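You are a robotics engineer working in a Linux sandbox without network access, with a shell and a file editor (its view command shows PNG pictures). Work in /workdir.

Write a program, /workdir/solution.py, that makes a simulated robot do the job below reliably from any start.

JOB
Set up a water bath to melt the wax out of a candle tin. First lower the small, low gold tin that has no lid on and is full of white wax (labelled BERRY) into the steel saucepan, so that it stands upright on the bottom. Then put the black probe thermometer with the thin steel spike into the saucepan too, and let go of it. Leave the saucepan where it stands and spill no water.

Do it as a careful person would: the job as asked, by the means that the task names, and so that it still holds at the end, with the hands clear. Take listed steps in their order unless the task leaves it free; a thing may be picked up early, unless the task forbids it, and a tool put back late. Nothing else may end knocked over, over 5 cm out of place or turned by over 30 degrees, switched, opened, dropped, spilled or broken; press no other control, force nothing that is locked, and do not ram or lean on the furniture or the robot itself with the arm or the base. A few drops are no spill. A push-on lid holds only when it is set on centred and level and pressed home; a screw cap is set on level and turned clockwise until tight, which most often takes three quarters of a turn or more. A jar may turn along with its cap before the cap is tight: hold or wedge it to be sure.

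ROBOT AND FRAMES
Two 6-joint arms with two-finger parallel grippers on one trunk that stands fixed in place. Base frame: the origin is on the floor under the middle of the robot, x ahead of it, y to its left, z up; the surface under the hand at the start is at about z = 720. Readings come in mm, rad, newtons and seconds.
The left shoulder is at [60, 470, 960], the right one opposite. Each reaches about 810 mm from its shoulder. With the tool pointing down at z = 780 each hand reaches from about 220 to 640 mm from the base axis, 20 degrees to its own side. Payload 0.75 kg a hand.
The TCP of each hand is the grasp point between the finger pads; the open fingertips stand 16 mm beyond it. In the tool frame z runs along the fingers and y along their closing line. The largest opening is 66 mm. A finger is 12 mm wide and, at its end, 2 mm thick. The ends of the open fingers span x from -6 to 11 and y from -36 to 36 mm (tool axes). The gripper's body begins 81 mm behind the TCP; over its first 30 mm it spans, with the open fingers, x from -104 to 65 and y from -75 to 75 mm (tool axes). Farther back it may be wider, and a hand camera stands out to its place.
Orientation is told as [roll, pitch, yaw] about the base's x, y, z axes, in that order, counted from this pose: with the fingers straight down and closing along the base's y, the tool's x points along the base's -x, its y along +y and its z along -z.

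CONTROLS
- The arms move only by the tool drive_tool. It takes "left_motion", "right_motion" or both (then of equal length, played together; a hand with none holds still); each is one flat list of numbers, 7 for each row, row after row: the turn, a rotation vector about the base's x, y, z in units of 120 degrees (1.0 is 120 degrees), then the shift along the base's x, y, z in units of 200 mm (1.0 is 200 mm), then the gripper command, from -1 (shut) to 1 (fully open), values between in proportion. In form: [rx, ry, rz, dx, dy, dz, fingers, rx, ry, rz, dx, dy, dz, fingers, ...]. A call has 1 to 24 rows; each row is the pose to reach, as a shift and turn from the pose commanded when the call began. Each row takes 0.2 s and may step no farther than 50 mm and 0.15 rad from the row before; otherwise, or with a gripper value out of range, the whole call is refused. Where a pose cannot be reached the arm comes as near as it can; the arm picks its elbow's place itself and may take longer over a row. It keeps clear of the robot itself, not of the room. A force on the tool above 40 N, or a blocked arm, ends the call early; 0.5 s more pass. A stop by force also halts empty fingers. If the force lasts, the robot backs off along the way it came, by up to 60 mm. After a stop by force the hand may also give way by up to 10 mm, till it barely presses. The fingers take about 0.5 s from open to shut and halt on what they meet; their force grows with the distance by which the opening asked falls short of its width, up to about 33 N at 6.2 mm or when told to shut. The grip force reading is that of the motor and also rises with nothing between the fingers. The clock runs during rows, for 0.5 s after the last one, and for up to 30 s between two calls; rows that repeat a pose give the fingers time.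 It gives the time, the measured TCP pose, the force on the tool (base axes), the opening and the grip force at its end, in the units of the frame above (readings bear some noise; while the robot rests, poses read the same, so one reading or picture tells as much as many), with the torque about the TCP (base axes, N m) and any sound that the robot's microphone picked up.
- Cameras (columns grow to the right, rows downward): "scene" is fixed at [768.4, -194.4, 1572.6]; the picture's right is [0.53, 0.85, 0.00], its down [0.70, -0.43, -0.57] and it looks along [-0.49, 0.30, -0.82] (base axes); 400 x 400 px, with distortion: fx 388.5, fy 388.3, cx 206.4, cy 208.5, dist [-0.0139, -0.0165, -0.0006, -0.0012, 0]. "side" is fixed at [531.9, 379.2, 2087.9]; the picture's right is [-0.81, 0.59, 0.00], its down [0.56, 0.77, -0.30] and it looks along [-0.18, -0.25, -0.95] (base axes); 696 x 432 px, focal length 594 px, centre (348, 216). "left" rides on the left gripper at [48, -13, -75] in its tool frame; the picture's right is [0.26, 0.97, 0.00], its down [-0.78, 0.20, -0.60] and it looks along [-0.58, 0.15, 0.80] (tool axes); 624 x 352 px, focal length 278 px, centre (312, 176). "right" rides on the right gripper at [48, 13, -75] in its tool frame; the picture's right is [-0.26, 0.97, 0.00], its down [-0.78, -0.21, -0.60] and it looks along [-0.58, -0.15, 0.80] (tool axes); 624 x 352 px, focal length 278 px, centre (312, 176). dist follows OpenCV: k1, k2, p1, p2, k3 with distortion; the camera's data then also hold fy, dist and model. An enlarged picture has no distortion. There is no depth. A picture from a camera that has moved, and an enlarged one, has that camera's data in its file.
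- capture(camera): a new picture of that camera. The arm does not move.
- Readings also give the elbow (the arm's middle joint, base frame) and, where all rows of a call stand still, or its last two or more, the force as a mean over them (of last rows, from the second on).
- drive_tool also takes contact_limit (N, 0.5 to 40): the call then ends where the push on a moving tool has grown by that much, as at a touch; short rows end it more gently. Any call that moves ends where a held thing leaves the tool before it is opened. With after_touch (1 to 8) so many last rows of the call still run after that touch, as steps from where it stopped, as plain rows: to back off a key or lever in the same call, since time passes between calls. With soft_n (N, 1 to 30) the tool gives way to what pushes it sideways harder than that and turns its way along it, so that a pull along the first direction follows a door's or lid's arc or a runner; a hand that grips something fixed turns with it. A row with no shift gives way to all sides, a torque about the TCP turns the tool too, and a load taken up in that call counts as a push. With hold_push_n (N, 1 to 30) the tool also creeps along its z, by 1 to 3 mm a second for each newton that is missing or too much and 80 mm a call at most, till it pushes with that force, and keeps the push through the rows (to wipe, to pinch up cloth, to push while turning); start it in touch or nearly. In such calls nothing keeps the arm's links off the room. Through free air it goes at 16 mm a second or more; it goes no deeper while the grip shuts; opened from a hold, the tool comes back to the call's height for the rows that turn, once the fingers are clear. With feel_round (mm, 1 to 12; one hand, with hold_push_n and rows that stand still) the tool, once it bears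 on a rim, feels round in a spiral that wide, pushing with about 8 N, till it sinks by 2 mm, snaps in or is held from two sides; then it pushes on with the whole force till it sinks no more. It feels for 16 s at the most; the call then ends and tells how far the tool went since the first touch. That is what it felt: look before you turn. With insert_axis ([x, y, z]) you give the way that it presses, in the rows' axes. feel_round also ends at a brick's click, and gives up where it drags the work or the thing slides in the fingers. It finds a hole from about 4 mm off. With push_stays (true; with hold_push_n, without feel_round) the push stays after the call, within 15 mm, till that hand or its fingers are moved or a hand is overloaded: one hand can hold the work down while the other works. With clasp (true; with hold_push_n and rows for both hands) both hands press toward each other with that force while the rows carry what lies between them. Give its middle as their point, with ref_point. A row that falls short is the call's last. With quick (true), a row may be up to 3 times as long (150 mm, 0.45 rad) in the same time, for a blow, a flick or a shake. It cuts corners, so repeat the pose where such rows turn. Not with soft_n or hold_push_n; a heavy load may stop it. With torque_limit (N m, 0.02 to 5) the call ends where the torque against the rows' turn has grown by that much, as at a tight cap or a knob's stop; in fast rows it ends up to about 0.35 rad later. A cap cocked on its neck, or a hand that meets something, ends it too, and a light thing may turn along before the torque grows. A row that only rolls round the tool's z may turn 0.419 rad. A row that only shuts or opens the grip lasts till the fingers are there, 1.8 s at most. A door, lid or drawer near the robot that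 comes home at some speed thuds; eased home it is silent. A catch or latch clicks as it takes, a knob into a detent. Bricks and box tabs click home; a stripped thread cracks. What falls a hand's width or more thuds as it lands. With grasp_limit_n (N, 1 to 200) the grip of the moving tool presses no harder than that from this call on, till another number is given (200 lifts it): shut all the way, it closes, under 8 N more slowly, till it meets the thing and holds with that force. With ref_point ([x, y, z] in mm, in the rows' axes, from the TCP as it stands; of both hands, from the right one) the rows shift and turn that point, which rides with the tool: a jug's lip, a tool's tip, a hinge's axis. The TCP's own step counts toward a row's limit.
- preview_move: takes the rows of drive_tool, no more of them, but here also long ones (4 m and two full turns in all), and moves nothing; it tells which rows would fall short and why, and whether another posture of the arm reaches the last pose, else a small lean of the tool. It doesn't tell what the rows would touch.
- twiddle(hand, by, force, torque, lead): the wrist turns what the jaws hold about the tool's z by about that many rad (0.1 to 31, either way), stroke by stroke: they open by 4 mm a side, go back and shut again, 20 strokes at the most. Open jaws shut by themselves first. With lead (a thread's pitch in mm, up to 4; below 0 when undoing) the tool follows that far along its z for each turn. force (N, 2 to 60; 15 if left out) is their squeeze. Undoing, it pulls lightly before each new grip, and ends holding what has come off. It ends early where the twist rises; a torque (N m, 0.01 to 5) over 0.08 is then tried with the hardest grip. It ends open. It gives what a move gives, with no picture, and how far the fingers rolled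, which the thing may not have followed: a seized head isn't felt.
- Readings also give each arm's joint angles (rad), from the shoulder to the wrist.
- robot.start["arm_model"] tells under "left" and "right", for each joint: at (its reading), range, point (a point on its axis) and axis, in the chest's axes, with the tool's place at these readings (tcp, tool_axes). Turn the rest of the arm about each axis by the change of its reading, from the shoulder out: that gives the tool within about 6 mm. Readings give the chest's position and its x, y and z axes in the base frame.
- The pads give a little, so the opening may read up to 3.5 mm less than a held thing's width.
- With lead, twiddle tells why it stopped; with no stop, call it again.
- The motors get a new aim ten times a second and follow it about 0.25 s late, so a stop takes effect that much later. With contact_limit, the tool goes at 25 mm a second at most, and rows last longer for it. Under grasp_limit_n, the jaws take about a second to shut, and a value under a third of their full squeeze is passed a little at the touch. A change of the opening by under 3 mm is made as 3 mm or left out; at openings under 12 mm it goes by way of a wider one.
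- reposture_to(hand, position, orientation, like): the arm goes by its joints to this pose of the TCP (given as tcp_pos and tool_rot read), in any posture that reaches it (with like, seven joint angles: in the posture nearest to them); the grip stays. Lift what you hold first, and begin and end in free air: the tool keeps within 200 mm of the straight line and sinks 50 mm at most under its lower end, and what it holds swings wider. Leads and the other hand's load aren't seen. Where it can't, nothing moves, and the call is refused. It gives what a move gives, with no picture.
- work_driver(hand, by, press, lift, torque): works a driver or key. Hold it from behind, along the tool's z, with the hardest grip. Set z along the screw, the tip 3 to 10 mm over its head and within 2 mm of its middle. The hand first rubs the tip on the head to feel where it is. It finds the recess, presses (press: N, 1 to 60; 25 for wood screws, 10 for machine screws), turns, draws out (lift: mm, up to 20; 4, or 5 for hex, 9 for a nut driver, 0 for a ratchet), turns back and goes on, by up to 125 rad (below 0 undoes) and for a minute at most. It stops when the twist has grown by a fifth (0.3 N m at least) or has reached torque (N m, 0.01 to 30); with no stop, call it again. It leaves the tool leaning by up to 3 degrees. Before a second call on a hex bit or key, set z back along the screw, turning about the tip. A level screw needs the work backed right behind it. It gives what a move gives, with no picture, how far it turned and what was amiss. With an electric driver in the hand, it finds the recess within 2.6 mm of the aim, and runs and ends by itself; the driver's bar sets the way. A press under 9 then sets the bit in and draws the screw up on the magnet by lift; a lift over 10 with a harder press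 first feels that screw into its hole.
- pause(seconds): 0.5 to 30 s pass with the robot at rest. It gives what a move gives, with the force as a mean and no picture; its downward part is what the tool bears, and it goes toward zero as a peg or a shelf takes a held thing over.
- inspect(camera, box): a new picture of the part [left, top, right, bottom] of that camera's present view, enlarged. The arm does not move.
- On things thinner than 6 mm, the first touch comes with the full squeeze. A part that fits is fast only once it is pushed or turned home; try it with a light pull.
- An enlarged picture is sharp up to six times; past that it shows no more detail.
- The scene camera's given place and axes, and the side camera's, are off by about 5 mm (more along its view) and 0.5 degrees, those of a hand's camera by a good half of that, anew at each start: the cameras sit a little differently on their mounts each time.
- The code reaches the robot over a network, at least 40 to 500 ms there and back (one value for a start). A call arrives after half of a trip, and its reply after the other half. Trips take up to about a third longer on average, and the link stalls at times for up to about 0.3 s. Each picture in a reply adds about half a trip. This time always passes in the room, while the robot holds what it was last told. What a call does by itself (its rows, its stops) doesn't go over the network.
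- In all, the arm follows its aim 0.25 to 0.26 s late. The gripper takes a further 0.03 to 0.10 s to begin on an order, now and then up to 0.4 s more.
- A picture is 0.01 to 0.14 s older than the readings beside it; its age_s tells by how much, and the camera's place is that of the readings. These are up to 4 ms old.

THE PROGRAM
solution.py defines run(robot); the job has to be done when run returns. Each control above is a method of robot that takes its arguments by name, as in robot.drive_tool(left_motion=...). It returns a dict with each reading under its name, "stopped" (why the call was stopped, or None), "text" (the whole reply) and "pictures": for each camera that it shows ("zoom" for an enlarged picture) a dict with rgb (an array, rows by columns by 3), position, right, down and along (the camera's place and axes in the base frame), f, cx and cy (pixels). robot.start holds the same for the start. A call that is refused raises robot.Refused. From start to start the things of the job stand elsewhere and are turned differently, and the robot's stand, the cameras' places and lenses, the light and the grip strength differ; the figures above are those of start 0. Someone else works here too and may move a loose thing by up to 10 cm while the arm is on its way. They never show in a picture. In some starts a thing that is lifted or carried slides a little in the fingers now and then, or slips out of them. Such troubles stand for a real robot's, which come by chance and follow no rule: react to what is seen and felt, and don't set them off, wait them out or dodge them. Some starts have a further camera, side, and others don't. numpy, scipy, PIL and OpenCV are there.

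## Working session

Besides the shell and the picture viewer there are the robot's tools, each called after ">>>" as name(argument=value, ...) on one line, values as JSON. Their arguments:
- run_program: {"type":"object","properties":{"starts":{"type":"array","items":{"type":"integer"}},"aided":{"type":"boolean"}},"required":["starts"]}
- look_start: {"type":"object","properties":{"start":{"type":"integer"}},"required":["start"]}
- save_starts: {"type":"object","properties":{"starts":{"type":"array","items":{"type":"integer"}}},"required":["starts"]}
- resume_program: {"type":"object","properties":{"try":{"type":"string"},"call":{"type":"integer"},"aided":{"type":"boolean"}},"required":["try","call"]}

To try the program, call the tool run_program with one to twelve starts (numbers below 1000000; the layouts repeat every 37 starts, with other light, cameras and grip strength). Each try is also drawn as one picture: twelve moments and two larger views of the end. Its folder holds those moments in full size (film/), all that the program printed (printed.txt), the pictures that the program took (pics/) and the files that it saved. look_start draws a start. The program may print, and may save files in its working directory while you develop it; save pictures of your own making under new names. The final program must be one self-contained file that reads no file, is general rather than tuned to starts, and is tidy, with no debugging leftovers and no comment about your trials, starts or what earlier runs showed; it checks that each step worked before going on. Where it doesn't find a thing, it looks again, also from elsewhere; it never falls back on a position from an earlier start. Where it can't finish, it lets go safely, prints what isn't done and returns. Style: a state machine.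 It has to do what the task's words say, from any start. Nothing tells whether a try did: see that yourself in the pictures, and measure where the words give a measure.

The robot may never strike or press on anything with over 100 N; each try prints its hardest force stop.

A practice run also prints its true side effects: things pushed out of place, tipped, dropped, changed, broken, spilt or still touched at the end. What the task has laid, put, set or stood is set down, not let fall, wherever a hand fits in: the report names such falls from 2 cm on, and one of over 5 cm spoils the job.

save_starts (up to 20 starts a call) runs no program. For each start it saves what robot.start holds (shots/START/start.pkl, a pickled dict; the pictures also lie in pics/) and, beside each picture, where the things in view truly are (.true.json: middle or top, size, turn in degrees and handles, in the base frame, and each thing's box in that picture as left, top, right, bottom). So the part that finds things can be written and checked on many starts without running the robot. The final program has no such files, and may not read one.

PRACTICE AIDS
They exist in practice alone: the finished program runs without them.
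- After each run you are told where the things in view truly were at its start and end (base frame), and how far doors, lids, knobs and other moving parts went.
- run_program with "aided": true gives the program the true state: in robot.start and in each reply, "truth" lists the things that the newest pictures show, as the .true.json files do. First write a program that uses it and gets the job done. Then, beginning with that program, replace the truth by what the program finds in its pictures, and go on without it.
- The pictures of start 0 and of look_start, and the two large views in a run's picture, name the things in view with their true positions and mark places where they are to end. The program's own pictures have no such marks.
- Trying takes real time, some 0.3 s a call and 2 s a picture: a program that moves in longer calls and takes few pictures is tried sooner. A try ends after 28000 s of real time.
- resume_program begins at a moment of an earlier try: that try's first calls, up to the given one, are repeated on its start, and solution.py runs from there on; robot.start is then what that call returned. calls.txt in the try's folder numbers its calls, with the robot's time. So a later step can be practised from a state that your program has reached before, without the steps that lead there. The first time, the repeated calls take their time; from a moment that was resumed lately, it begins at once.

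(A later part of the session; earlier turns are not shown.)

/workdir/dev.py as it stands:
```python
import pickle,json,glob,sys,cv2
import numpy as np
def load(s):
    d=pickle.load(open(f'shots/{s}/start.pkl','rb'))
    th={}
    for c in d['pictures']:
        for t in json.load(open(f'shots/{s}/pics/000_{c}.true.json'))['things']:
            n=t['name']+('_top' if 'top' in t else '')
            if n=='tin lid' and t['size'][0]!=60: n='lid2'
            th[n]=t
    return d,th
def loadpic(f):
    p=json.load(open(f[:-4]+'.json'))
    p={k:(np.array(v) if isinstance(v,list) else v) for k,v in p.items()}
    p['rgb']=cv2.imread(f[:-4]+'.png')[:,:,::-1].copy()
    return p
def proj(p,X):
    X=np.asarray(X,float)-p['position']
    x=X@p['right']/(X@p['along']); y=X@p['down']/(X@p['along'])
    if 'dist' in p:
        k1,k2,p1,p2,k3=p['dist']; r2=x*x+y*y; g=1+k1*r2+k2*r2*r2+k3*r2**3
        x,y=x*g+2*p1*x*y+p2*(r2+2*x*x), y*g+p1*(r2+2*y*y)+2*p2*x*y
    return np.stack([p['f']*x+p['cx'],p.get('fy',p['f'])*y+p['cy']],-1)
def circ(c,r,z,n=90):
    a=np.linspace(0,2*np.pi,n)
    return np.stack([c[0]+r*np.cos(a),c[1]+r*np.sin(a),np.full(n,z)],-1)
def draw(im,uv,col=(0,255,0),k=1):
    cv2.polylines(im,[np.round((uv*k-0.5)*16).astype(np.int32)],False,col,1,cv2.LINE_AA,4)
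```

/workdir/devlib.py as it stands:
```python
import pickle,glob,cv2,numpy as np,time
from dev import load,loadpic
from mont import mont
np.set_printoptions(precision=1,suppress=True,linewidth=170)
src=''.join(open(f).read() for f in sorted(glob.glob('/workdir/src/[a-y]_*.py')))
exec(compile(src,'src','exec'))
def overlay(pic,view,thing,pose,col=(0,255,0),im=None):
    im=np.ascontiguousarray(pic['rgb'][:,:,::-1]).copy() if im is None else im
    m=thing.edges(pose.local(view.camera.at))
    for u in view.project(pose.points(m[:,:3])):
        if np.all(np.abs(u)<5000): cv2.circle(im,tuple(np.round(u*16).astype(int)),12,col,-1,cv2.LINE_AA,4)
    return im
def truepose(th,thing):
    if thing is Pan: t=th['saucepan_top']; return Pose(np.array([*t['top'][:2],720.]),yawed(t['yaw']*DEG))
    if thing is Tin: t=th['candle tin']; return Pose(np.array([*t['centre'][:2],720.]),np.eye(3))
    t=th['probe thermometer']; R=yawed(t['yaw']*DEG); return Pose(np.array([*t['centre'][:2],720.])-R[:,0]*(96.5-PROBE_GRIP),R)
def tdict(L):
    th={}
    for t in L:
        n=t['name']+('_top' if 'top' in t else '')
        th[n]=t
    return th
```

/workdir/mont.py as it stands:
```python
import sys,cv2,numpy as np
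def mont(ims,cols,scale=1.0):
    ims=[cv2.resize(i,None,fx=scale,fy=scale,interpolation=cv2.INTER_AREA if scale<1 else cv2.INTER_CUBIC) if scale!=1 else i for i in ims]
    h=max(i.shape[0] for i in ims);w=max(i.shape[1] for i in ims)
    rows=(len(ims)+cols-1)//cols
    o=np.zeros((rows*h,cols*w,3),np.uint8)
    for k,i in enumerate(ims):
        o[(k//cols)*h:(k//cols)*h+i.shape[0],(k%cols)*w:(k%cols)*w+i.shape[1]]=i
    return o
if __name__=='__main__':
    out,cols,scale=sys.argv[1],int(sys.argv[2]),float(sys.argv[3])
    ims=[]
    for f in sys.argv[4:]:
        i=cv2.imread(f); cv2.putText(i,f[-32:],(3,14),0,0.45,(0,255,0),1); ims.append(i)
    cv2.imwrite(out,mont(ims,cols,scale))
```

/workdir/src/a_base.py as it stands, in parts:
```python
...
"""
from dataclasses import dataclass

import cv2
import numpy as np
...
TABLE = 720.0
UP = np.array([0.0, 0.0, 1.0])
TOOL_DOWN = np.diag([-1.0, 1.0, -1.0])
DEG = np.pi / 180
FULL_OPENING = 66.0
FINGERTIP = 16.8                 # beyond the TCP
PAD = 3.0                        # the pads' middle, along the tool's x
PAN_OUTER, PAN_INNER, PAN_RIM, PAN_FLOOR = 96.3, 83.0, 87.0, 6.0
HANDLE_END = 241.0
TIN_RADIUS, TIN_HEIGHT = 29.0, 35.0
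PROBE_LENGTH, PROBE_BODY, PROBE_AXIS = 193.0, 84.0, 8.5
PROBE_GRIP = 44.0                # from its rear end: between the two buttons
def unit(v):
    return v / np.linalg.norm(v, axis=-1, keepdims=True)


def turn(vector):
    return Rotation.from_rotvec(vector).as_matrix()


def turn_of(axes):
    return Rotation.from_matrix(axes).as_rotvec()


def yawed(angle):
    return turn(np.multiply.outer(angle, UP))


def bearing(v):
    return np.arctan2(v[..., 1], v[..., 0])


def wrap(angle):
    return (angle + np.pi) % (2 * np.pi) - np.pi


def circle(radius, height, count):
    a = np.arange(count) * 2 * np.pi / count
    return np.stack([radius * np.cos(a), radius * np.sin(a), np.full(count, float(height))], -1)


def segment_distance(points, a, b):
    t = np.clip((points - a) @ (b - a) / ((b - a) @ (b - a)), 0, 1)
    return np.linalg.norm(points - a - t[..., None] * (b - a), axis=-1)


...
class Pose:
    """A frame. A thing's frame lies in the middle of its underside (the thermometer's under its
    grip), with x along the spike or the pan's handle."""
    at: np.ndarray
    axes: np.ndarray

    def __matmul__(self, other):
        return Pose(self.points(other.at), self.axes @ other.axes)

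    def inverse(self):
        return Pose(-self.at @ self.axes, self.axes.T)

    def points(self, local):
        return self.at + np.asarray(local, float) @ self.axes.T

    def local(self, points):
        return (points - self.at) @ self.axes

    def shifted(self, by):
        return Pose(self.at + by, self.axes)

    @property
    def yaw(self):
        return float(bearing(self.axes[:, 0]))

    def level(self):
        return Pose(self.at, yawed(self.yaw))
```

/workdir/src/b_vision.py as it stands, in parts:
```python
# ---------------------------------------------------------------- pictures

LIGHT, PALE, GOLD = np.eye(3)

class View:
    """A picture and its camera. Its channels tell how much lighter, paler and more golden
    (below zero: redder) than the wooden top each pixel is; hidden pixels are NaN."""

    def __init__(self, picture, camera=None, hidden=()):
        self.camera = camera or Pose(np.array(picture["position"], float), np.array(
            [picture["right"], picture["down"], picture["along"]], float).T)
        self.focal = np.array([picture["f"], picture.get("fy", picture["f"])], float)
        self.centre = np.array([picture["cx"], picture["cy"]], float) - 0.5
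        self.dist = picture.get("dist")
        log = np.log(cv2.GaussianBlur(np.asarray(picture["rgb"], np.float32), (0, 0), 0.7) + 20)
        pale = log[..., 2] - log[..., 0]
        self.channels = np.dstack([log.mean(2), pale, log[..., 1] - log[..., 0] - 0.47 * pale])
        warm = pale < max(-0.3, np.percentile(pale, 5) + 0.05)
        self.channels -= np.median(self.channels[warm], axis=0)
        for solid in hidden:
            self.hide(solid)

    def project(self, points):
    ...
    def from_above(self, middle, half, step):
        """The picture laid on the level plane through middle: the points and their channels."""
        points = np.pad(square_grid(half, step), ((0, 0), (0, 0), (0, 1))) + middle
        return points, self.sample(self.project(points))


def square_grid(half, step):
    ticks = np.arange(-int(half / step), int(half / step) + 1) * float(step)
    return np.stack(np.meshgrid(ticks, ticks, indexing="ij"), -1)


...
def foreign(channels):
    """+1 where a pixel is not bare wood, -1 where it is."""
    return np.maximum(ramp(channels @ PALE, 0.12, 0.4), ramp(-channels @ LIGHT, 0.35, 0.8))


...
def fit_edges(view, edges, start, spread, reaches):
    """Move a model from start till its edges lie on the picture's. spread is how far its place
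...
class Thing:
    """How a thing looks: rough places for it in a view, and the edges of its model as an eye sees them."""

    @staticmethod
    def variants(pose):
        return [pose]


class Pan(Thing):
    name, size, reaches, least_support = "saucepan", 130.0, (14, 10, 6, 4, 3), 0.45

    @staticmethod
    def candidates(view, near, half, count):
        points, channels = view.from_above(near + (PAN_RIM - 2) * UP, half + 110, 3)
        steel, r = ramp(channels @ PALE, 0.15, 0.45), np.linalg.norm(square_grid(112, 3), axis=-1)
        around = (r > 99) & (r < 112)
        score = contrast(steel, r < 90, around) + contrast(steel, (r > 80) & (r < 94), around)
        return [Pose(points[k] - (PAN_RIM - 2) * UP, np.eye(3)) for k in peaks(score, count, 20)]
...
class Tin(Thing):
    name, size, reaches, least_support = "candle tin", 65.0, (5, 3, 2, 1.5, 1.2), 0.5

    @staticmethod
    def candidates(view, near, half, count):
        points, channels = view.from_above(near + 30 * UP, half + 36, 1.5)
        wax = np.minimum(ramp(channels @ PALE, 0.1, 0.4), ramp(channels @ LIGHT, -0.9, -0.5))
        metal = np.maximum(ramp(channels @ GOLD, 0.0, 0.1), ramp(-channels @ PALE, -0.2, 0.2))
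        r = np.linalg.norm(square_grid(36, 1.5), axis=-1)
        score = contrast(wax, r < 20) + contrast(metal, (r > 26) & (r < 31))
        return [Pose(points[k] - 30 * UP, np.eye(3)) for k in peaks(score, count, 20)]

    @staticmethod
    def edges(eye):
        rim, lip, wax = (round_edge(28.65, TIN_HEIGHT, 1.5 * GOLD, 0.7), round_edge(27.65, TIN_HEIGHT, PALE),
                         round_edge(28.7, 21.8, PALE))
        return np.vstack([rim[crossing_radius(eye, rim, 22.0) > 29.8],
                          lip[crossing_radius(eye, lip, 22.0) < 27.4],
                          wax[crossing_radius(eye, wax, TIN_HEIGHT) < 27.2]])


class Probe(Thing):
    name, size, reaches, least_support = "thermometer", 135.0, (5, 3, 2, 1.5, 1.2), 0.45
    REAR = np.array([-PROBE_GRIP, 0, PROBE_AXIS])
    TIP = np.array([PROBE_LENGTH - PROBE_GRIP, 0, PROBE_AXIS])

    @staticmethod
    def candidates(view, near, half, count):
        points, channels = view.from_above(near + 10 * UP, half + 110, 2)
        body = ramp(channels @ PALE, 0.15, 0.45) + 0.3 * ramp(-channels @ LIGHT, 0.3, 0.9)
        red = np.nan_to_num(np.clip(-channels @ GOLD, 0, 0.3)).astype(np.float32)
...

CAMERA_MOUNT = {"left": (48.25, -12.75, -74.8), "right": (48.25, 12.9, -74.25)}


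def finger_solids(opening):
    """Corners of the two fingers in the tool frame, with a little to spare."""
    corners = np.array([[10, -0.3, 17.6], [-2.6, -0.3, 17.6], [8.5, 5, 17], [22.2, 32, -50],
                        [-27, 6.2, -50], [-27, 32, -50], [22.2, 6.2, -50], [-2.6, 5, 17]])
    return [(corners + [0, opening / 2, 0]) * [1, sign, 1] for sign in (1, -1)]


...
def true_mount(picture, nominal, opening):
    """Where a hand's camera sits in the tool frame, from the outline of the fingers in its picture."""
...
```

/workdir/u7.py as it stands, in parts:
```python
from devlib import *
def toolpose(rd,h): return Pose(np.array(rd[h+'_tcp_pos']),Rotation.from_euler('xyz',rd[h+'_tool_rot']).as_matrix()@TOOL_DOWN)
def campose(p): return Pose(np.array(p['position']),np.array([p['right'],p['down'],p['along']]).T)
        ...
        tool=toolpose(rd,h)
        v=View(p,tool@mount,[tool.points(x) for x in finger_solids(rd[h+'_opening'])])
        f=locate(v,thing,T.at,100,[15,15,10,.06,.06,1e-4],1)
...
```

View /workdir/v/a.png

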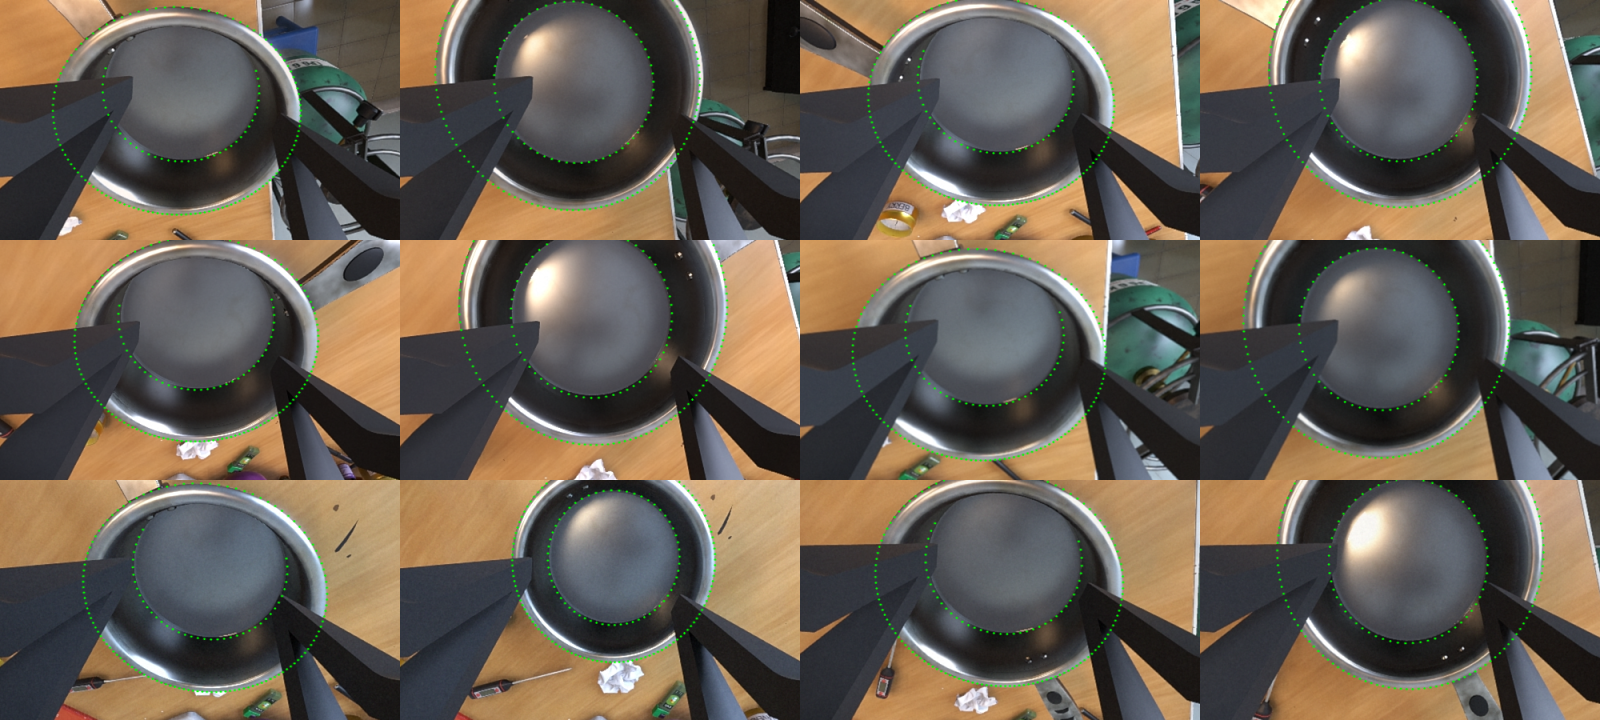

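```bash
cd /workdir && python3 - <<'EOF'
s=open('src/a_base.py').read()
s=s.replace('''    def __matmul__(self, other):
        return Pose(self.points(other.at), self.axes @ other.axes)
''','''    def __matmul__(self, other):
        return Pose(self.at + (self.axes @ other.at[..., None])[..., 0], self.axes @ other.axes)

    def __getitem__(self, index):
        return Pose(self.at[index], self.axes[index])

    @staticmethod
    def stack(poses):
        return Pose(np.array([p.at for p in poses]), np.array([p.axes for p in poses]))
''')
s=s.replace('''    grip), with x along the spike or the pan's handle."""''','''    grip), with x along the spike or the pan's handle. Arrays of frames can be chained and indexed."""''')
s=s.replace('''def yawed(angle):
    return turn(np.multiply.outer(angle, UP))
''','''def yawed(angle):
    return turn(np.multiply.outer(np.ravel(angle), UP)).reshape(np.shape(angle) + (3, 3))
''')
s=s.replace("from dataclasses import dataclass\n","from dataclasses import dataclass\nfrom itertools import product\n")
open('src/a_base.py','w').write(s)
s=open('src/b_vision.py').read()
s=s.replace('(14, 10, 6, 4, 3), 0.45','(14, 10, 6, 4, 3), 0.4').replace('"candle tin", 65.0, (5, 3, 2, 1.5, 1.2), 0.5','"candle tin", 65.0, (5, 3, 2, 1.5, 1.2), 0.6').replace('"thermometer", 135.0, (5, 3, 2, 1.5, 1.2), 0.45','"thermometer", 135.0, (5, 3, 2, 1.5, 1.2), 0.66')
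s=s.replace('''CAMERA_MOUNT = {"left": (48.25, -12.75, -74.8), "right": (48.25, 12.9, -74.25)}


''','')
open('src/b_vision.py','w').write(s)
EOF
cat > src/c_arm.py <<'EOF'
# ---------------------------------------------------------------- arms

UPPER_ARM, FOREARM, WRIST_TO_TCP = 305.9, 300.0, 200.0
NEVER = 1e6                      # the cost of what cannot be done


def beyond(value, easy, limit):
    """A cost that is 0 up to easy, grows to 1 at limit, and forbids what lies past it."""
    share = np.maximum((value - easy) / (limit - easy), 0)
    return np.where(share > 1, NEVER, share ** 2)


def lean_and_yaw(axes):
    """Split a tool's orientation into a turn about the vertical and then a lean (rotation vector)."""
    across = np.cross(-UP, axes[:, 2])
    lean = across / np.sinc(np.arccos(np.clip(-axes[2, 2], -1, 1)) / np.pi)
    return lean, bearing((turn(-lean) @ axes @ TOOL_DOWN)[:, 0])


class Arm:
    """One arm. Its readings are corrected by skew, the tilt between the hand as read and as it truly
    is, which is learnt from upright things in its camera and turns with the arm's first joint."""

    def __init__(self, robot, name, readings):
        self.robot, self.name, self.readings = robot, name, readings
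        self.shoulder = np.add(readings["chest position"], readings["arm_model"][name]["point"][1])
        self.skew, self.skew_doubt = np.zeros(3), 3.5 * DEG
        self.asked_opening = FULL_OPENING
        self.home = self.tool
        self.rest = Pose(self.shoulder + [240, 0, 70], TOOL_DOWN)
        self.mount, self.calibrated = None, False
        self.calibrate(readings["pictures"][name])

    @property
    def opening(self):
        return self.readings[self.name + "_opening"]

    @property
    def tool(self):
        at = np.array(self.readings[self.name + "_tcp_pos"], float)
        axes = Rotation.from_euler("xyz", self.readings[self.name + "_tool_rot"]).as_matrix() @ TOOL_DOWN
        return Pose(at, self.correction(at) @ axes)

    def correction(self, at):
        return yawed(bearing(at - self.shoulder)) @ turn(self.skew) @ yawed(-bearing(at - self.shoulder))

    def calibrate(self, picture):
        tool = self.tool
        nominal = Pose(tool.at, self.correction(tool.at).T @ tool.axes).inverse() @ camera_of(picture)
        mount = true_mount(picture, nominal, self.opening)
        self.mount, self.calibrated = mount or nominal, mount is not None

    def look(self, hidden=()):
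        reply = self.robot.capture(camera=self.name)
        self.readings.update(reply)
        picture, tool = reply["pictures"][self.name], self.tool
        if not self.calibrated and self.opening > FULL_OPENING - 2:
            self.calibrate(picture)
        fingers = [tool.points(solid) for solid in finger_solids(self.opening)]
        return View(picture, tool @ self.mount, fingers + list(hidden))

    def spread(self, yaw_doubt=0.0):
        """How far a thing may be from where this hand first guesses it, for fit_edges."""
        return [15, 15, 10, self.skew_doubt, self.skew_doubt, yaw_doubt]

    def learn_tilt(self, seen, error):
        """Put the tilt error (a rotation vector) of a thing that stands level down to the hand."""
        at = self.tool.at
        self.skew = self.skew - yawed(-bearing(at - self.shoulder)) @ error
        self.skew_doubt = max(0.7 * self.skew_doubt, 1.5 * DEG)
        return Pose(at + turn(-error) @ (seen.at - at), turn(-error) @ seen.axes)

    def solids(self):
        """Rough outlines of the links and the hand, to blank them out of the fixed cameras' pictures."""
        tool, elbow = self.tool, np.array(self.readings[self.name + "_elbow"], float)
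        wrist, ball = tool.points([0, 0, -WRIST_TO_TCP]), 55 * np.vstack([np.eye(3), -np.eye(3)])
        body = list(product((-104, 65), (-75, 75), (-81, -130))) + [(0, 0, -WRIST_TO_TCP)]
        return [np.vstack([self.shoulder + ball, elbow + ball]), np.vstack([elbow + ball, wrist + ball]),
                tool.points(body)] + [tool.points(solid) for solid in finger_solids(self.opening)]

    def strain(self, tools):
        """The cost of the arm's posture for each of these tool poses, by how near its limits it comes."""
        axes = np.swapaxes(self.correction(tools.at), -1, -2) @ tools.axes
        along = axes[..., 2]
        wrist = tools.at - WRIST_TO_TCP * along - self.shoulder
        span = np.linalg.norm(wrist, axis=-1)
        hinge = unit(np.cross(UP, wrist))
        bend = np.arccos(np.clip((UPPER_ARM ** 2 + span ** 2 - FOREARM ** 2) / (2 * UPPER_ARM * span), -1, 1))
        rise = np.arcsin(wrist[..., 2] / span) + bend
        elbow = UPPER_ARM * (np.cos(rise)[..., None] * np.cross(hinge, UP) + np.sin(rise)[..., None] * UP)
        forearm = unit(wrist - elbow)
        wrist_hinge = unit(np.cross(forearm, along))
        pitch, roll, spin = (np.arccos(np.clip(np.sum(a * b, -1), -1, 1)) for a, b in
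                             ((forearm, along), (hinge, wrist_hinge), (wrist_hinge, axes[..., 1])))
        return (2 * beyond(span, 550, 598) + beyond(-rise, -16 * DEG, -9.2 * DEG) + beyond(-pitch, -0.7, -0.3)
                + beyond(roll, 0.4, 1.2) + beyond(spin, 1.2, 2.8))

    def drive(self, shifts, turns):
        grip = 2 * self.asked_opening / FULL_OPENING - 1
        rows = np.hstack([np.divide(turns, 120 * DEG), np.divide(shifts, 200), np.full((len(shifts), 1), grip)])
        reply = self.robot.drive_tool(**{self.name + "_motion": rows.ravel().tolist()})
        self.readings.update(reply)
        return reply["stopped"] is None

    def fingers(self, opening):
        self.asked_opening = opening
        return self.drive(np.zeros((3, 3)), np.zeros((3, 3)))

    def nudge(self, shift):
        return self.drive([shift], [np.zeros(3)])

    def glide(self, goal, step):
        """Ask for the move from the present pose to goal, turning the way that the wrist allows."""
        start = self.tool
        ends = []
        for pose in (start, goal):
            lean, yaw = lean_and_yaw(self.correction(pose.at).T @ pose.axes)
            azimuth = bearing(pose.at - self.shoulder)
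            ends.append(np.concatenate([pose.at, lean, [azimuth + wrap(yaw - azimuth)]]))
        way = ends[1] - ends[0]
        count = int(max(np.linalg.norm(way[:3]) / step, (np.linalg.norm(way[3:6]) + abs(way[6])) / 0.12)) + 1
        path = np.linspace(ends[0], ends[1], count + 1)
        axes = turn(path[:, 3:6]) @ yawed(path[:, 6])
        for first in range(0, count, 22):
            rows = slice(first + 1, first + 23)
            if not self.drive(path[rows, :3] - path[first, :3], turn_of(axes[rows] @ axes[first].T)):
                return False
        return True

    def miss(self, goal):
        """How far the tool is from goal: its shift, and its turn as a shift at half a metre's radius."""
        tool = self.tool
        return np.linalg.norm(goal.at - tool.at), np.linalg.norm(turn_of(goal.axes @ tool.axes.T))

    def move(self, goal, within=10.0, step=35.0):
        """Go to goal; the soft joints fall short, so ask again for what is left. False if it was stopped."""
        for _ in range(3 if within > 5 else 7):
            shift, angle = self.miss(goal)
            if shift < within and angle < (1.2 + 0.4 * within) * DEG:
                break
            if not self.glide(goal, step):
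                return False
        return True

    def travel(self, goal, height, within=10.0):
        """Rise to height, cross over to goal and come down on it."""
        tool = self.tool
        if tool.at[2] < height - 10 and not self.move(tool.shifted((height - tool.at[2]) * UP)):
            return False
        over = goal.shifted(max(height - goal.at[2], 0) * UP)
        return self.move(over, 15) and self.move(goal, within)


EOF
cat > src/d_plan.py <<'EOF'
# ---------------------------------------------------------------- planning

STAND_FRONT, STAND_TOP = 178.0, 835.0
MAP_MIDDLE, MAP_HALF, MAP_STEP = np.array([420.0, 0.0, TABLE]), 420.0, 4.0
HEADINGS = np.arange(24) * 15 * DEG
APPROACH_OPENING = {Tin: FULL_OPENING, Probe: 50.0}
RELEASE_OPENING = {Tin: FULL_OPENING, Probe: 36.0}


def hand_points(opening):
    """Points on the outside of the fingers, the camera and the gripper's body, in the tool frame."""
    points = [(x, sign * (opening / 2 + y), z) for sign in (1, -1) for z, xs, y in (
        (FINGERTIP, (-2, 10), 4.5), (-12, (-12, 14), 16), (-35, (-21, 17), 22), (-58, (-29, 20), 27)) for x in xs]
    points += [(x, y, -66) for x in (45, 65) for y in (-25, 25)]
    points += [(x, y, -81) for x in (-104, -70, -35, 0, 35, 65) for y in (-75, 75)]
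    return np.array(points + [(x, y, -81) for x in (-104, 65) for y in (-37, 0, 37)], float)


def body_points(thing):
    if thing is Tin:
        return circle(TIN_RADIUS, 0, 12)
    return np.array([(s - PROBE_GRIP, y, 0) for s in (0, 40, 80) for y in (-10, 10)]
                    + [(s - PROBE_GRIP, 0, 0) for s in (110, 140, 170, PROBE_LENGTH)], float)


def spread_out(poses, points):
    return poses.at[..., None, :] + points @ np.swapaxes(poses.axes, -1, -2)


def holds(thing):
    """Ways to hold a thing, as tool poses in its frame, with their costs."""
    if thing is Tin:
        ways = product((0,), (0, -5, 5, -10, 10, -15, 15), (0, -4, 4))
        grip, depth = np.array([0, 0, 14.0]), 5.0
    else:
        ways = product((0, 180), (-14, -7, 0, 7, 14, 21), (0, -5, 5, -10, 10, -15, 15))
        grip, depth = np.array([0, 0, PROBE_AXIS]), 7.5
    tips, poses, costs = hand_points(APPROACH_OPENING[thing]), [], []
    for yaw, pitch, roll in ways:
        axes = Rotation.from_euler("zxy", [yaw, roll, -pitch], degrees=True).as_matrix() @ TOOL_DOWN
        pose = Pose(grip - axes @ [PAD, 0, FINGERTIP - depth], axes)
        poses.append(pose.shifted(max(0.0, -pose.points(tips)[:, 2].min()) * UP))
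        costs.append((pitch / 10) ** 2 + (roll / 5) ** 2 if thing is Tin
                     else ((pitch - 7) / 20) ** 2 + (roll / 8) ** 2 + 1.5 * (yaw != 0))
    return Pose.stack(poses), np.array(costs)


class World:
    """Where the things were last seen, and which parts of the table are bare."""

    def __init__(self):
        self.where = {}
        self.bare = np.zeros(square_grid(MAP_HALF, MAP_STEP).shape[:2], bool)
        self.room = np.zeros(self.bare.shape, np.float32)

    def update_map(self, view):
        _, channels = view.from_above(MAP_MIDDLE, MAP_HALF, MAP_STEP)
        seen = np.isfinite(channels).all(-1)
        self.bare[seen] = ((foreign(channels) < 0) & (np.abs(channels @ GOLD) < 0.1))[seen]
        self.room = MAP_STEP * cv2.distanceTransform(self.bare.astype(np.uint8), cv2.DIST_L2, 5)

    def room_at(self, points):
        cells = np.clip((points[..., :2] - MAP_MIDDLE[:2] + MAP_HALF) / MAP_STEP, 0, len(self.room) - 1)
        cells = np.round(cells).astype(int)
        return self.room[cells[..., 0], cells[..., 1]]

    def in_pan(self, pose):
        return np.linalg.norm((pose.at - self.where[Pan].at)[:2]) < PAN_INNER

    def clearance(self, points, carried):
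        """How far points are from the stand, the pan and the other thing, all taken down to the table."""
        pan = self.where[Pan]
        flat, height = points[..., :2], points[..., 2] - pan.at[2]
        wall = np.abs(np.linalg.norm(flat - pan.at[:2], axis=-1) - (PAN_OUTER + PAN_INNER) / 2)
        handle = pan.points([[PAN_OUTER + 15, 0, 0], [HANDLE_END - 15, 0, 0]])[:, :2]
        gaps = [np.maximum(points[..., 0] - STAND_FRONT, points[..., 2] - STAND_TOP),
                np.maximum(wall - (PAN_OUTER - PAN_INNER) / 2, height - PAN_RIM),
                np.maximum(segment_distance(flat, *handle) - 18, height - PAN_RIM)]
        if carried is not Tin and Tin in self.where:
            tin = self.where[Tin].at
            gaps.append(np.maximum(np.linalg.norm(flat - tin[:2], axis=-1) - TIN_RADIUS,
                                   points[..., 2] - tin[2] - TIN_HEIGHT))
        if carried is not Probe and Probe in self.where:
            ends = self.where[Probe].points([Probe.REAR, Probe.TIP])[:, :2]
            gaps.append(np.maximum(segment_distance(flat, *ends) - 8, height - 2 * PROBE_AXIS))
        return np.min(gaps, 0)

    def hand_cost(self, arm, tools, thing, opening):
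        """The cost of each tool pose for the arm's posture, there and above, and for its clearance."""
        cost = arm.strain(tools) + 0.3 * arm.strain(tools.shifted(70 * UP))
        open_ = cost < NEVER / 10
        gap = self.clearance(spread_out(tools[open_], hand_points(opening)), thing).min(-1)
        cost[open_] += 4 * beyond(-gap, -22, -4)
        return cost

    def places_in_pan(self, thing):
        """Poses in which the thing may rest in the pan, with their costs."""
        pan, poses, costs = self.where[Pan], [], []
        if thing is Tin:
            for off, side, yaw in product((12, 19), HEADINGS[::2], HEADINGS):
                poses.append(Pose(pan.at + yawed(side) @ [off, 0, PAN_FLOOR], yawed(yaw)))
                costs.append((19 - off) / 10)
            return Pose.stack(poses), np.array(costs)
        for off, yaw in product(range(-40, 41, 8), HEADINGS):
            tip = np.array([np.sqrt((PAN_INNER - 9) ** 2 - off ** 2), off, PAN_FLOOR + 2])
            rim = np.array([-np.sqrt((PAN_INNER + 4) ** 2 - off ** 2), off, PAN_RIM])
            slope = np.arctan2(rim[2] - tip[2], tip[0] - rim[0]) + np.arcsin(PROBE_AXIS / np.linalg.norm(rim - tip))
            axes = turn([0, slope, 0])
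            pose = Pose(pan.at, yawed(yaw)) @ Pose(tip - axes @ Probe.TIP, axes)
            ends = pose.points([Probe.REAR, Probe.TIP])[:, :2]
            to_tin = segment_distance(self.where[Tin].at[:2], *ends) - TIN_RADIUS
            to_handle = np.linalg.norm(ends[0] - pan.points([PAN_OUTER, 0, 0])[:2])
            poses.append(pose)
            costs.append((off / 25) ** 2 + 2 * beyond(-to_tin, -20, -6) + beyond(-to_handle, -60, -30))
        return Pose.stack(poses), np.array(costs, float)

    def places_on_table(self, thing, arms):
        """Free places that all these arms come near: poses by place and heading, with their costs."""
        spots = np.pad(square_grid(260, 20).reshape(-1, 2), ((0, 0), (0, 1))) + MAP_MIDDLE
        near = np.max([np.linalg.norm((spots - arm.shoulder)[:, :2], axis=1) for arm in arms], 0) < 645
        spots = spots[near & (self.room_at(spots) > 20)]
        shape = (len(spots), len(HEADINGS))
        poses = Pose(np.broadcast_to(spots[:, None], shape + (3,)), np.broadcast_to(yawed(HEADINGS), shape + (3, 3)))
        points = spread_out(poses, body_points(thing))
        gap = np.minimum(self.room_at(points), self.clearance(points, thing)).min(-1)
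        return poses, 3 * beyond(-gap, -55, -12)

    def pick_costs(self, arm, thing, ways):
        """For each hold, the cheapest tool pose that takes the thing where it is, and its cost."""
        seen = self.where[thing]
        poses = Pose.stack([Pose(seen.at, yawed(yaw)) for yaw in (HEADINGS if thing is Tin else [seen.yaw])])
        tools = poses[:, None] @ ways
        opening = APPROACH_OPENING[thing]
        beside = np.array([[PAD, sign * (opening / 2 + 14), FINGERTIP] for sign in (1, -1)])
        crowding = np.clip(1 - self.room_at(spread_out(tools, beside)) / 12, 0, 1).sum(-1)
        costs = self.hand_cost(arm, tools, thing, opening) + 0.7 * crowding
        return tools[costs.argmin(0), np.arange(len(ways.at))], costs.min(0)

    def place_costs(self, arm, thing, places, costs, ways):
        """The cost of setting the thing down, for each place and each hold."""
        total = np.full(costs.shape + (len(ways.at),), NEVER)
        fit = costs < NEVER / 10
        total[fit] = costs[fit][:, None] + self.hand_cost(arm, places[fit][:, None] @ ways, thing,
                                                          RELEASE_OPENING[thing])
        return total

    def plan(self, thing, arms):
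        """The next carry: into the pan, or to a place on the table from which it can be taken there."""
        ways, way_costs = holds(thing)
        in_pan, in_pan_costs = self.places_in_pan(thing)
        picks = {arm: self.pick_costs(arm, thing, ways) for arm in arms}
        finish = {arm: self.place_costs(arm, thing, in_pan, in_pan_costs, ways) + way_costs for arm in arms}
        options = []
        for arm in arms:
            total = finish[arm] + picks[arm][1]
            place, way = np.unravel_index(total.argmin(), total.shape)
            options.append(Carry(total.min(), arm, picks[arm][0][way], ways[way], in_pan[place], True))
        if min(option.cost for option in options) > RELAY_COST:
            spots, spot_costs = self.places_on_table(thing, arms)
            if spot_costs.size:
                there = {arm: self.place_costs(arm, thing, spots, spot_costs / 2, ways) for arm in arms}
                onward = np.min([(there[arm] + finish[arm].min(0)).min(-1) for arm in arms], 0)
                if thing is Tin:
                    onward = onward.min(1, keepdims=True)
                for arm in arms:
                    total = there[arm] + onward[..., None] + picks[arm][1] + way_costs + RELAY_COST
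                    spot, heading, way = np.unravel_index(total.argmin(), total.shape)
                    options.append(Carry(total.min(), arm, picks[arm][0][way], ways[way], spots[spot, heading], False))
        best = min(options, key=lambda option: option.cost)
        return best if best.cost < NEVER / 10 else None


RELAY_COST = 4.0


@dataclass
class Carry:
    cost: float
    arm: Arm
    grasp: Pose                  # the tool as it takes the thing
    hold: Pose                   # the tool in the thing's frame
    place: Pose                  # the thing where it is set down
    into_pan: bool


EOF
python3 - <<'EOF'
s=open('/workdir/src/b_vision.py').read()
s=s.replace('''        self.camera = camera or Pose(np.array(picture["position"], float), np.array(
            [picture["right"], picture["down"], picture["along"]], float).T)
''','''        self.camera = camera or camera_of(picture)
''')
s=s.replace('''class View:''','''def camera_of(picture):
    return Pose(np.array(picture["position"], float),
                np.array([picture["right"], picture["down"], picture["along"]], float).T)


class View:''')
open('/workdir/src/b_vision.py','w').write(s)
s=open('/workdir/src/a_base.py').read()
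s=s.replace('''    @staticmethod
    def stack(poses):''','''    def __bool__(self):
        return True

    @staticmethod
    def stack(poses):''') if False else s
open('/workdir/src/a_base.py','w').write(s)
EOF
cat > u8.py <<'EOF'
from devlib import *
def desc(c):
    if c is None: return 'NONE'
    l,y=lean_and_yaw(c.grasp.axes); t=c.place@c.hold; l2,y2=lean_and_yaw(t.axes)
    return '%.1f %s lean %.0f yaw %.0f -> %s %s lean %.0f yaw %.0f'%(c.cost,c.arm.name[0],np.linalg.norm(l)/DEG,y/DEG,'PAN' if c.into_pan else 'tab',np.round(c.place.at[:2]).astype(int),np.linalg.norm(l2)/DEG,y2/DEG)
for s in range(27):
    d,th=load(s); arms=[Arm(None,n,d) for n in('left','right')]; w=World()
    w.update_map(View(d['pictures']['scene'],hidden=arms[0].solids()+arms[1].solids()))
    for t in(Pan,Tin,Probe): w.where[t]=truepose(th,t)
    out=[];t0=time.time()
    for thing in(Tin,Probe):
        for k in range(3):
            c=w.plan(thing,arms); out.append(desc(c))
            if c is None: break
            w.where[thing]=c.place
            if c.into_pan: break
        out.append('\n   ')
    print(s,' | '.join(out[:-1]),'%.0fs'%(time.time()-t0))
EOF
python3 u8.py
```

```text
0 5.8 r lean 10 yaw 60 -> tab [360  20] lean 10 yaw 30 | 0.7 l lean 5 yaw 15 -> PAN [457 342] lean 5 yaw -90 | 
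    | 10.5 l lean 9 yaw -62 -> PAN [519 307] lean 37 yaw 2 1s
1 7.0 r lean 10 yaw 45 -> tab [300   0] lean 10 yaw 15 | 0.7 l lean 5 yaw 0 -> PAN [449 292] lean 5 yaw -90 | 
    | 11.8 r lean 7 yaw 21 -> tab [280 -60] lean 7 yaw 90 | 6.3 l lean 15 yaw -91 -> PAN [511 257] lean 16 yaw -179 3s
2 8.4 r lean 0 yaw 105 -> tab [260 -80] lean 0 yaw 0 | 2.9 l lean 6 yaw 0 -> PAN [391 153] lean 6 yaw -105 | 
    | 13.1 r lean 7 yaw -164 -> tab [320 -80] lean 7 yaw 0 | 7.0 l lean 22 yaw -1 -> PAN [329 118] lean 10 yaw 0 1s
3 5.3 r lean 5 yaw 45 -> tab [300   0] lean 5 yaw 0 | 0.7 l lean 5 yaw 0 -> PAN [408 349] lean 5 yaw -60 | 
    | 12.1 r lean 7 yaw -88 -> tab [360  20] lean 7 yaw 45 | 7.6 l lean 22 yaw -136 -> PAN [485 344] lean 10 yaw 30 3s
4 5.7 r lean 0 yaw 0 -> tab [320 -20] lean 0 yaw 30 | 1.0 l lean 5 yaw 180 -> PAN [405 153] lean 5 yaw -90 | 
    | 10.5 r lean 14 yaw 101 -> tab [360 -20] lean 14 yaw 15 | 5.9 l lean 21 yaw 15 -> PAN [343 118] lean 8 yaw 0 1s
5 6.2 r lean 0 yaw 30 -> tab [260 -60] lean 0 yaw 0 | 1.4 l lean 5 yaw 0 -> PAN [374 172] lean 5 yaw -90 | 
    | 12.5 r lean 7 yaw -17 -> tab [320 -60] lean 7 yaw 30 | 6.4 l lean 9 yaw 30 -> PAN [312 137] lean 23 yaw 1 1s
6 2.6 l lean 10 yaw -90 -> PAN [425  92] lean 10 yaw -30 | 
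    | 10.7 r lean 15 yaw 177 -> PAN [426 164] lean 44 yaw 62 0s
7 1.7 l lean 5 yaw 180 -> PAN [449 227] lean 5 yaw -90 | 
    | 10.4 r lean 14 yaw -1 -> tab [320  40] lean 14 yaw 0 | 6.0 l lean 15 yaw -1 -> PAN [387 192] lean 16 yaw 1 1s
8 4.8 r lean 0 yaw 105 -> tab [340   0] lean 0 yaw 120 | 0.7 l lean 5 yaw -135 -> PAN [334 208] lean 5 yaw -90 | 
    | 9.4 r lean 7 yaw 86 -> tab [360 -20] lean 7 yaw 0 | 5.4 l lean 15 yaw -1 -> PAN [272 173] lean 16 yaw 1 1s
9 6.0 r lean 10 yaw 60 -> tab [300   0] lean 10 yaw 15 | 0.7 l lean 5 yaw 0 -> PAN [451 222] lean 5 yaw -90 | 
    | 12.8 r lean 7 yaw -163 -> tab [360   0] lean 7 yaw 15 | 7.6 l lean 22 yaw -166 -> PAN [514 179] lean 10 yaw 0 2s
10 4.7 r lean 0 yaw 90 -> tab [300   0] lean 0 yaw -15 | 0.7 l lean 5 yaw -90 -> PAN [442 181] lean 5 yaw -90 | 
    | 10.1 r lean 14 yaw 144 -> tab [320   0] lean 14 yaw 0 | 5.5 l lean 15 yaw -1 -> PAN [380 146] lean 16 yaw 1 2s
11 6.7 r lean 5 yaw 60 -> tab [400   0] lean 5 yaw 75 | 2.1 l lean 5 yaw 30 -> PAN [362 232] lean 5 yaw -90 | 
    | 10.9 r lean 9 yaw -97 -> tab [420 -20] lean 9 yaw -30 | 5.5 l lean 15 yaw -31 -> PAN [300 197] lean 16 yaw 1 1s
12 1.7 l lean 5 yaw 60 -> PAN [502 300] lean 5 yaw -90 | 
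    | 17.2 r lean 15 yaw -53 -> tab [320  60] lean 15 yaw 0 | 6.5 l lean 9 yaw -0 -> PAN [564 265] lean 23 yaw -179 1s
13 5.6 r lean 10 yaw 15 -> PAN [394  49] lean 10 yaw 60 | 
    | 9.2 r lean 23 yaw 150 -> PAN [321  50] lean 13 yaw -31 0s
14 5.9 r lean 0 yaw 0 -> tab [280 -40] lean 0 yaw 15 | 1.7 l lean 0 yaw 0 -> PAN [438  80] lean 0 yaw -60 | 
    | 9.3 r lean 9 yaw 75 -> PAN [510  81] lean 37 yaw -148 1s
15 4.2 l lean 5 yaw 0 -> PAN [292 234] lean 5 yaw -60 | 
    | 8.9 l lean 15 yaw -74 -> PAN [255 173] lean 44 yaw -148 1s
16 3.7 l lean 10 yaw -90 -> PAN [388 144] lean 10 yaw -90 | 
    | 14.2 r lean 22 yaw 135 -> tab [300 -20] lean 22 yaw 1 | 6.2 l lean 15 yaw 1 -> PAN [326 179] lean 16 yaw -1 0s
17 12.0 r lean 0 yaw 30 -> tab [400 -60] lean 0 yaw 15 | 6.4 l lean 15 yaw -75 -> PAN [419 150] lean 15 yaw 15 | 
    | 10.5 l lean 17 yaw -42 -> PAN [360  95] lean 45 yaw -109 0s
18 6.6 r lean 0 yaw 45 -> tab [260 -60] lean 0 yaw 0 | 1.4 l lean 5 yaw 0 -> PAN [448 133] lean 5 yaw -90 | 
    | 15.2 r lean 7 yaw 14 -> tab [ 300 -100] lean 7 yaw 60 | 8.6 l lean 22 yaw 61 -> PAN [393  74] lean 10 yaw -165 1s
19 8.7 r lean 5 yaw 45 -> tab [380 -20] lean 5 yaw 45 | 2.9 l lean 5 yaw -165 -> PAN [437 150] lean 5 yaw -90 | 
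    | 10.9 r lean 0 yaw 86 -> tab [380 -80] lean 0 yaw -90 | 5.8 l lean 22 yaw -89 -> PAN [375 115] lean 10 yaw -0 1s
20 NONE | 
    | 8.0 r lean 17 yaw -20 -> PAN [485 134] lean 44 yaw 71 0s
21 5.2 l lean 10 yaw -60 -> PAN [333 120] lean 10 yaw 0 | 
    | 11.1 r lean 23 yaw 22 -> PAN [325  53] lean 13 yaw -59 0s
22 3.5 l lean 5 yaw 180 -> PAN [458 238] lean 5 yaw -90 | 
    | 8.3 l lean 10 yaw -170 -> PAN [396 203] lean 31 yaw -3 1s
23 5.0 r lean 5 yaw 0 -> PAN [362  45] lean 5 yaw 60 | 
    | 10.7 r lean 12 yaw 11 -> PAN [427 101] lean 38 yaw 18 0s
24 3.7 l lean 10 yaw -60 -> PAN [405 154] lean 10 yaw -90 | 
    | 12.4 r lean 9 yaw 129 -> tab [380 -60] lean 9 yaw -60 | 5.6 l lean 21 yaw -60 -> PAN [343 189] lean 8 yaw 0 0s
25 6.3 r lean 10 yaw 30 -> tab [340  20] lean 10 yaw 15 | 1.1 l lean 5 yaw 0 -> PAN [568 222] lean 5 yaw 60 | 
    | 10.7 r lean 7 yaw -106 -> tab [380 -20] lean 7 yaw 0 | 5.6 l lean 21 yaw 0 -> PAN [531 283] lean 8 yaw -30 2s
26 5.1 r lean 5 yaw 15 -> tab [300  20] lean 5 yaw 0 | 0.7 l lean 5 yaw 0 -> PAN [286 233] lean 5 yaw -60 | 
    | 10.7 r lean 22 yaw 141 -> tab [300  20] lean 22 yaw 1 | 5.5 l lean 14 yaw 0 -> PAN [250 172] lean 15 yaw 30 2s
```

```bash
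cd /workdir && cat > u9.py <<'EOF'
from devlib import *
ims=[]
for s in (20,17,2,19,18,4,21,13):
    d,th=load(s); arms=[Arm(None,n,d) for n in('left','right')]; w=World()
    v=View(d['pictures']['scene'],hidden=arms[0].solids()+arms[1].solids())
    w.update_map(v)
    P,_=v.from_above(MAP_MIDDLE,MAP_HALF,MAP_STEP); uv=v.project(P).astype(np.float32)
    im=cv2.remap(d['pictures']['scene']['rgb'][:,:,::-1].copy(),uv[...,0],uv[...,1],cv2.INTER_LINEAR)
    im[~w.bare]=im[~w.bare]//2+np.array([120,0,0],np.uint8)
    for a in arms: im[np.abs(np.linalg.norm((P-a.shoulder)[...,:2],axis=-1)-600)<2.5]=(0,255,0)
    ims.append(im)
cv2.imwrite('v/a.png',mont(ims,4,1.8))
EOF
python3 u9.py
```

```text
(no output)
```

View /workdir/v/a.png

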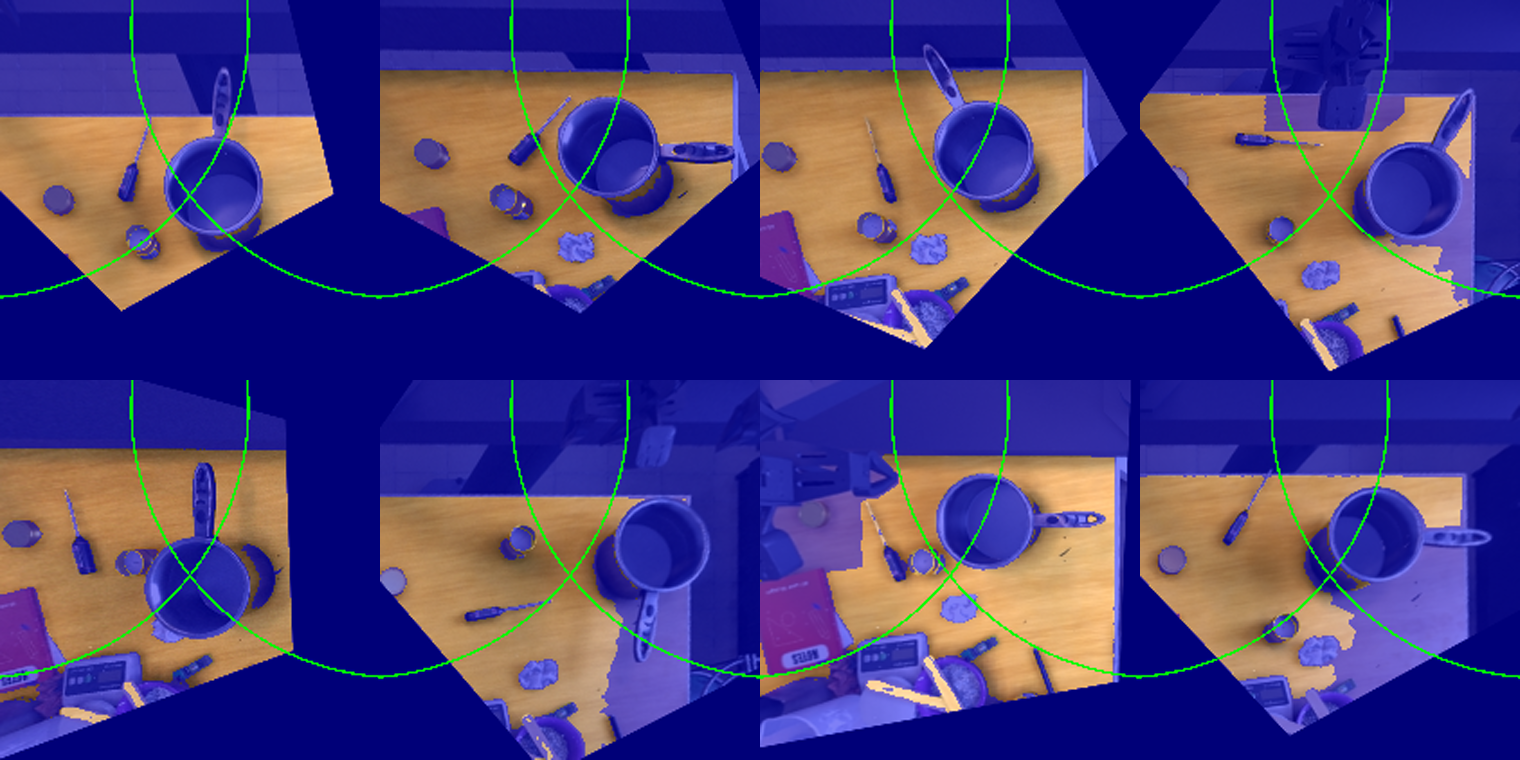

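```bash
cd /workdir && cat > u10.py <<'EOF'
from devlib import *
d,th=load(20); arms=[Arm(None,n,d) for n in('left','right')]; w=World()
w.update_map(View(d['pictures']['scene'],hidden=arms[0].solids()+arms[1].solids()))
for t in(Pan,Tin,Probe): w.where[t]=truepose(th,t)
ways,wc=holds(Tin); P,c=w.places_in_pan(Tin)
for a in arms:
    print(a.shoulder,w.pick_costs(a,Tin,ways)[1].min(), w.place_costs(a,Tin,P,c,ways).min())
S,sc=w.places_on_table(Tin,arms); print(sc.shape,sc.min())
for a in arms:
    t=w.place_costs(a,Tin,S,sc,ways).min((1,2)); print([(S.at[i,0,:2],t[i]) for i in np.argsort(t)[:3]])
i=[k for k in range(len(S.at)) if abs(S.at[k,0,1]+20)<45]
print(np.c_[S.at[i,0,:2],sc[i,0],w.room_at(S.at[i,0])])
EOF
python3 u10.py
```

```text
[ 60.  469.9 960.1] 3900000.0 1.292157243071777
[  60.  -470.1  960.1] 0.1401613636917079 3900000.0
(17, 24) 3000000.0
[(array([ 280., -120.]), np.float64(1000000.0)), (array([280., -60.]), np.float64(1000000.0)), (array([280., -40.]), np.float64(1000000.0))]
[(array([ 280., -120.]), np.float64(1000000.0)), (array([280., -60.]), np.float64(1000000.0)), (array([280., -40.]), np.float64(1000000.0))]
[[    280.      -60.  3000000.       24. ]
 [    280.      -40.  3000000.       24. ]
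 [    280.      -20.  3000000.       24. ]
 [    280.        0.  3000000.       24. ]
 [    280.       20.  3000000.       24. ]
 [    300.      -60.  3000000.       36.8]
 [    300.      -40.  3000000.       36.8]
 [    300.      -20.  3000000.       23.2]
 [    320.      -60.  3000000.       36.8]
 [    320.      -40.  3000000.       22.4]
 [    340.      -60.  3000000.       23.2]]
```

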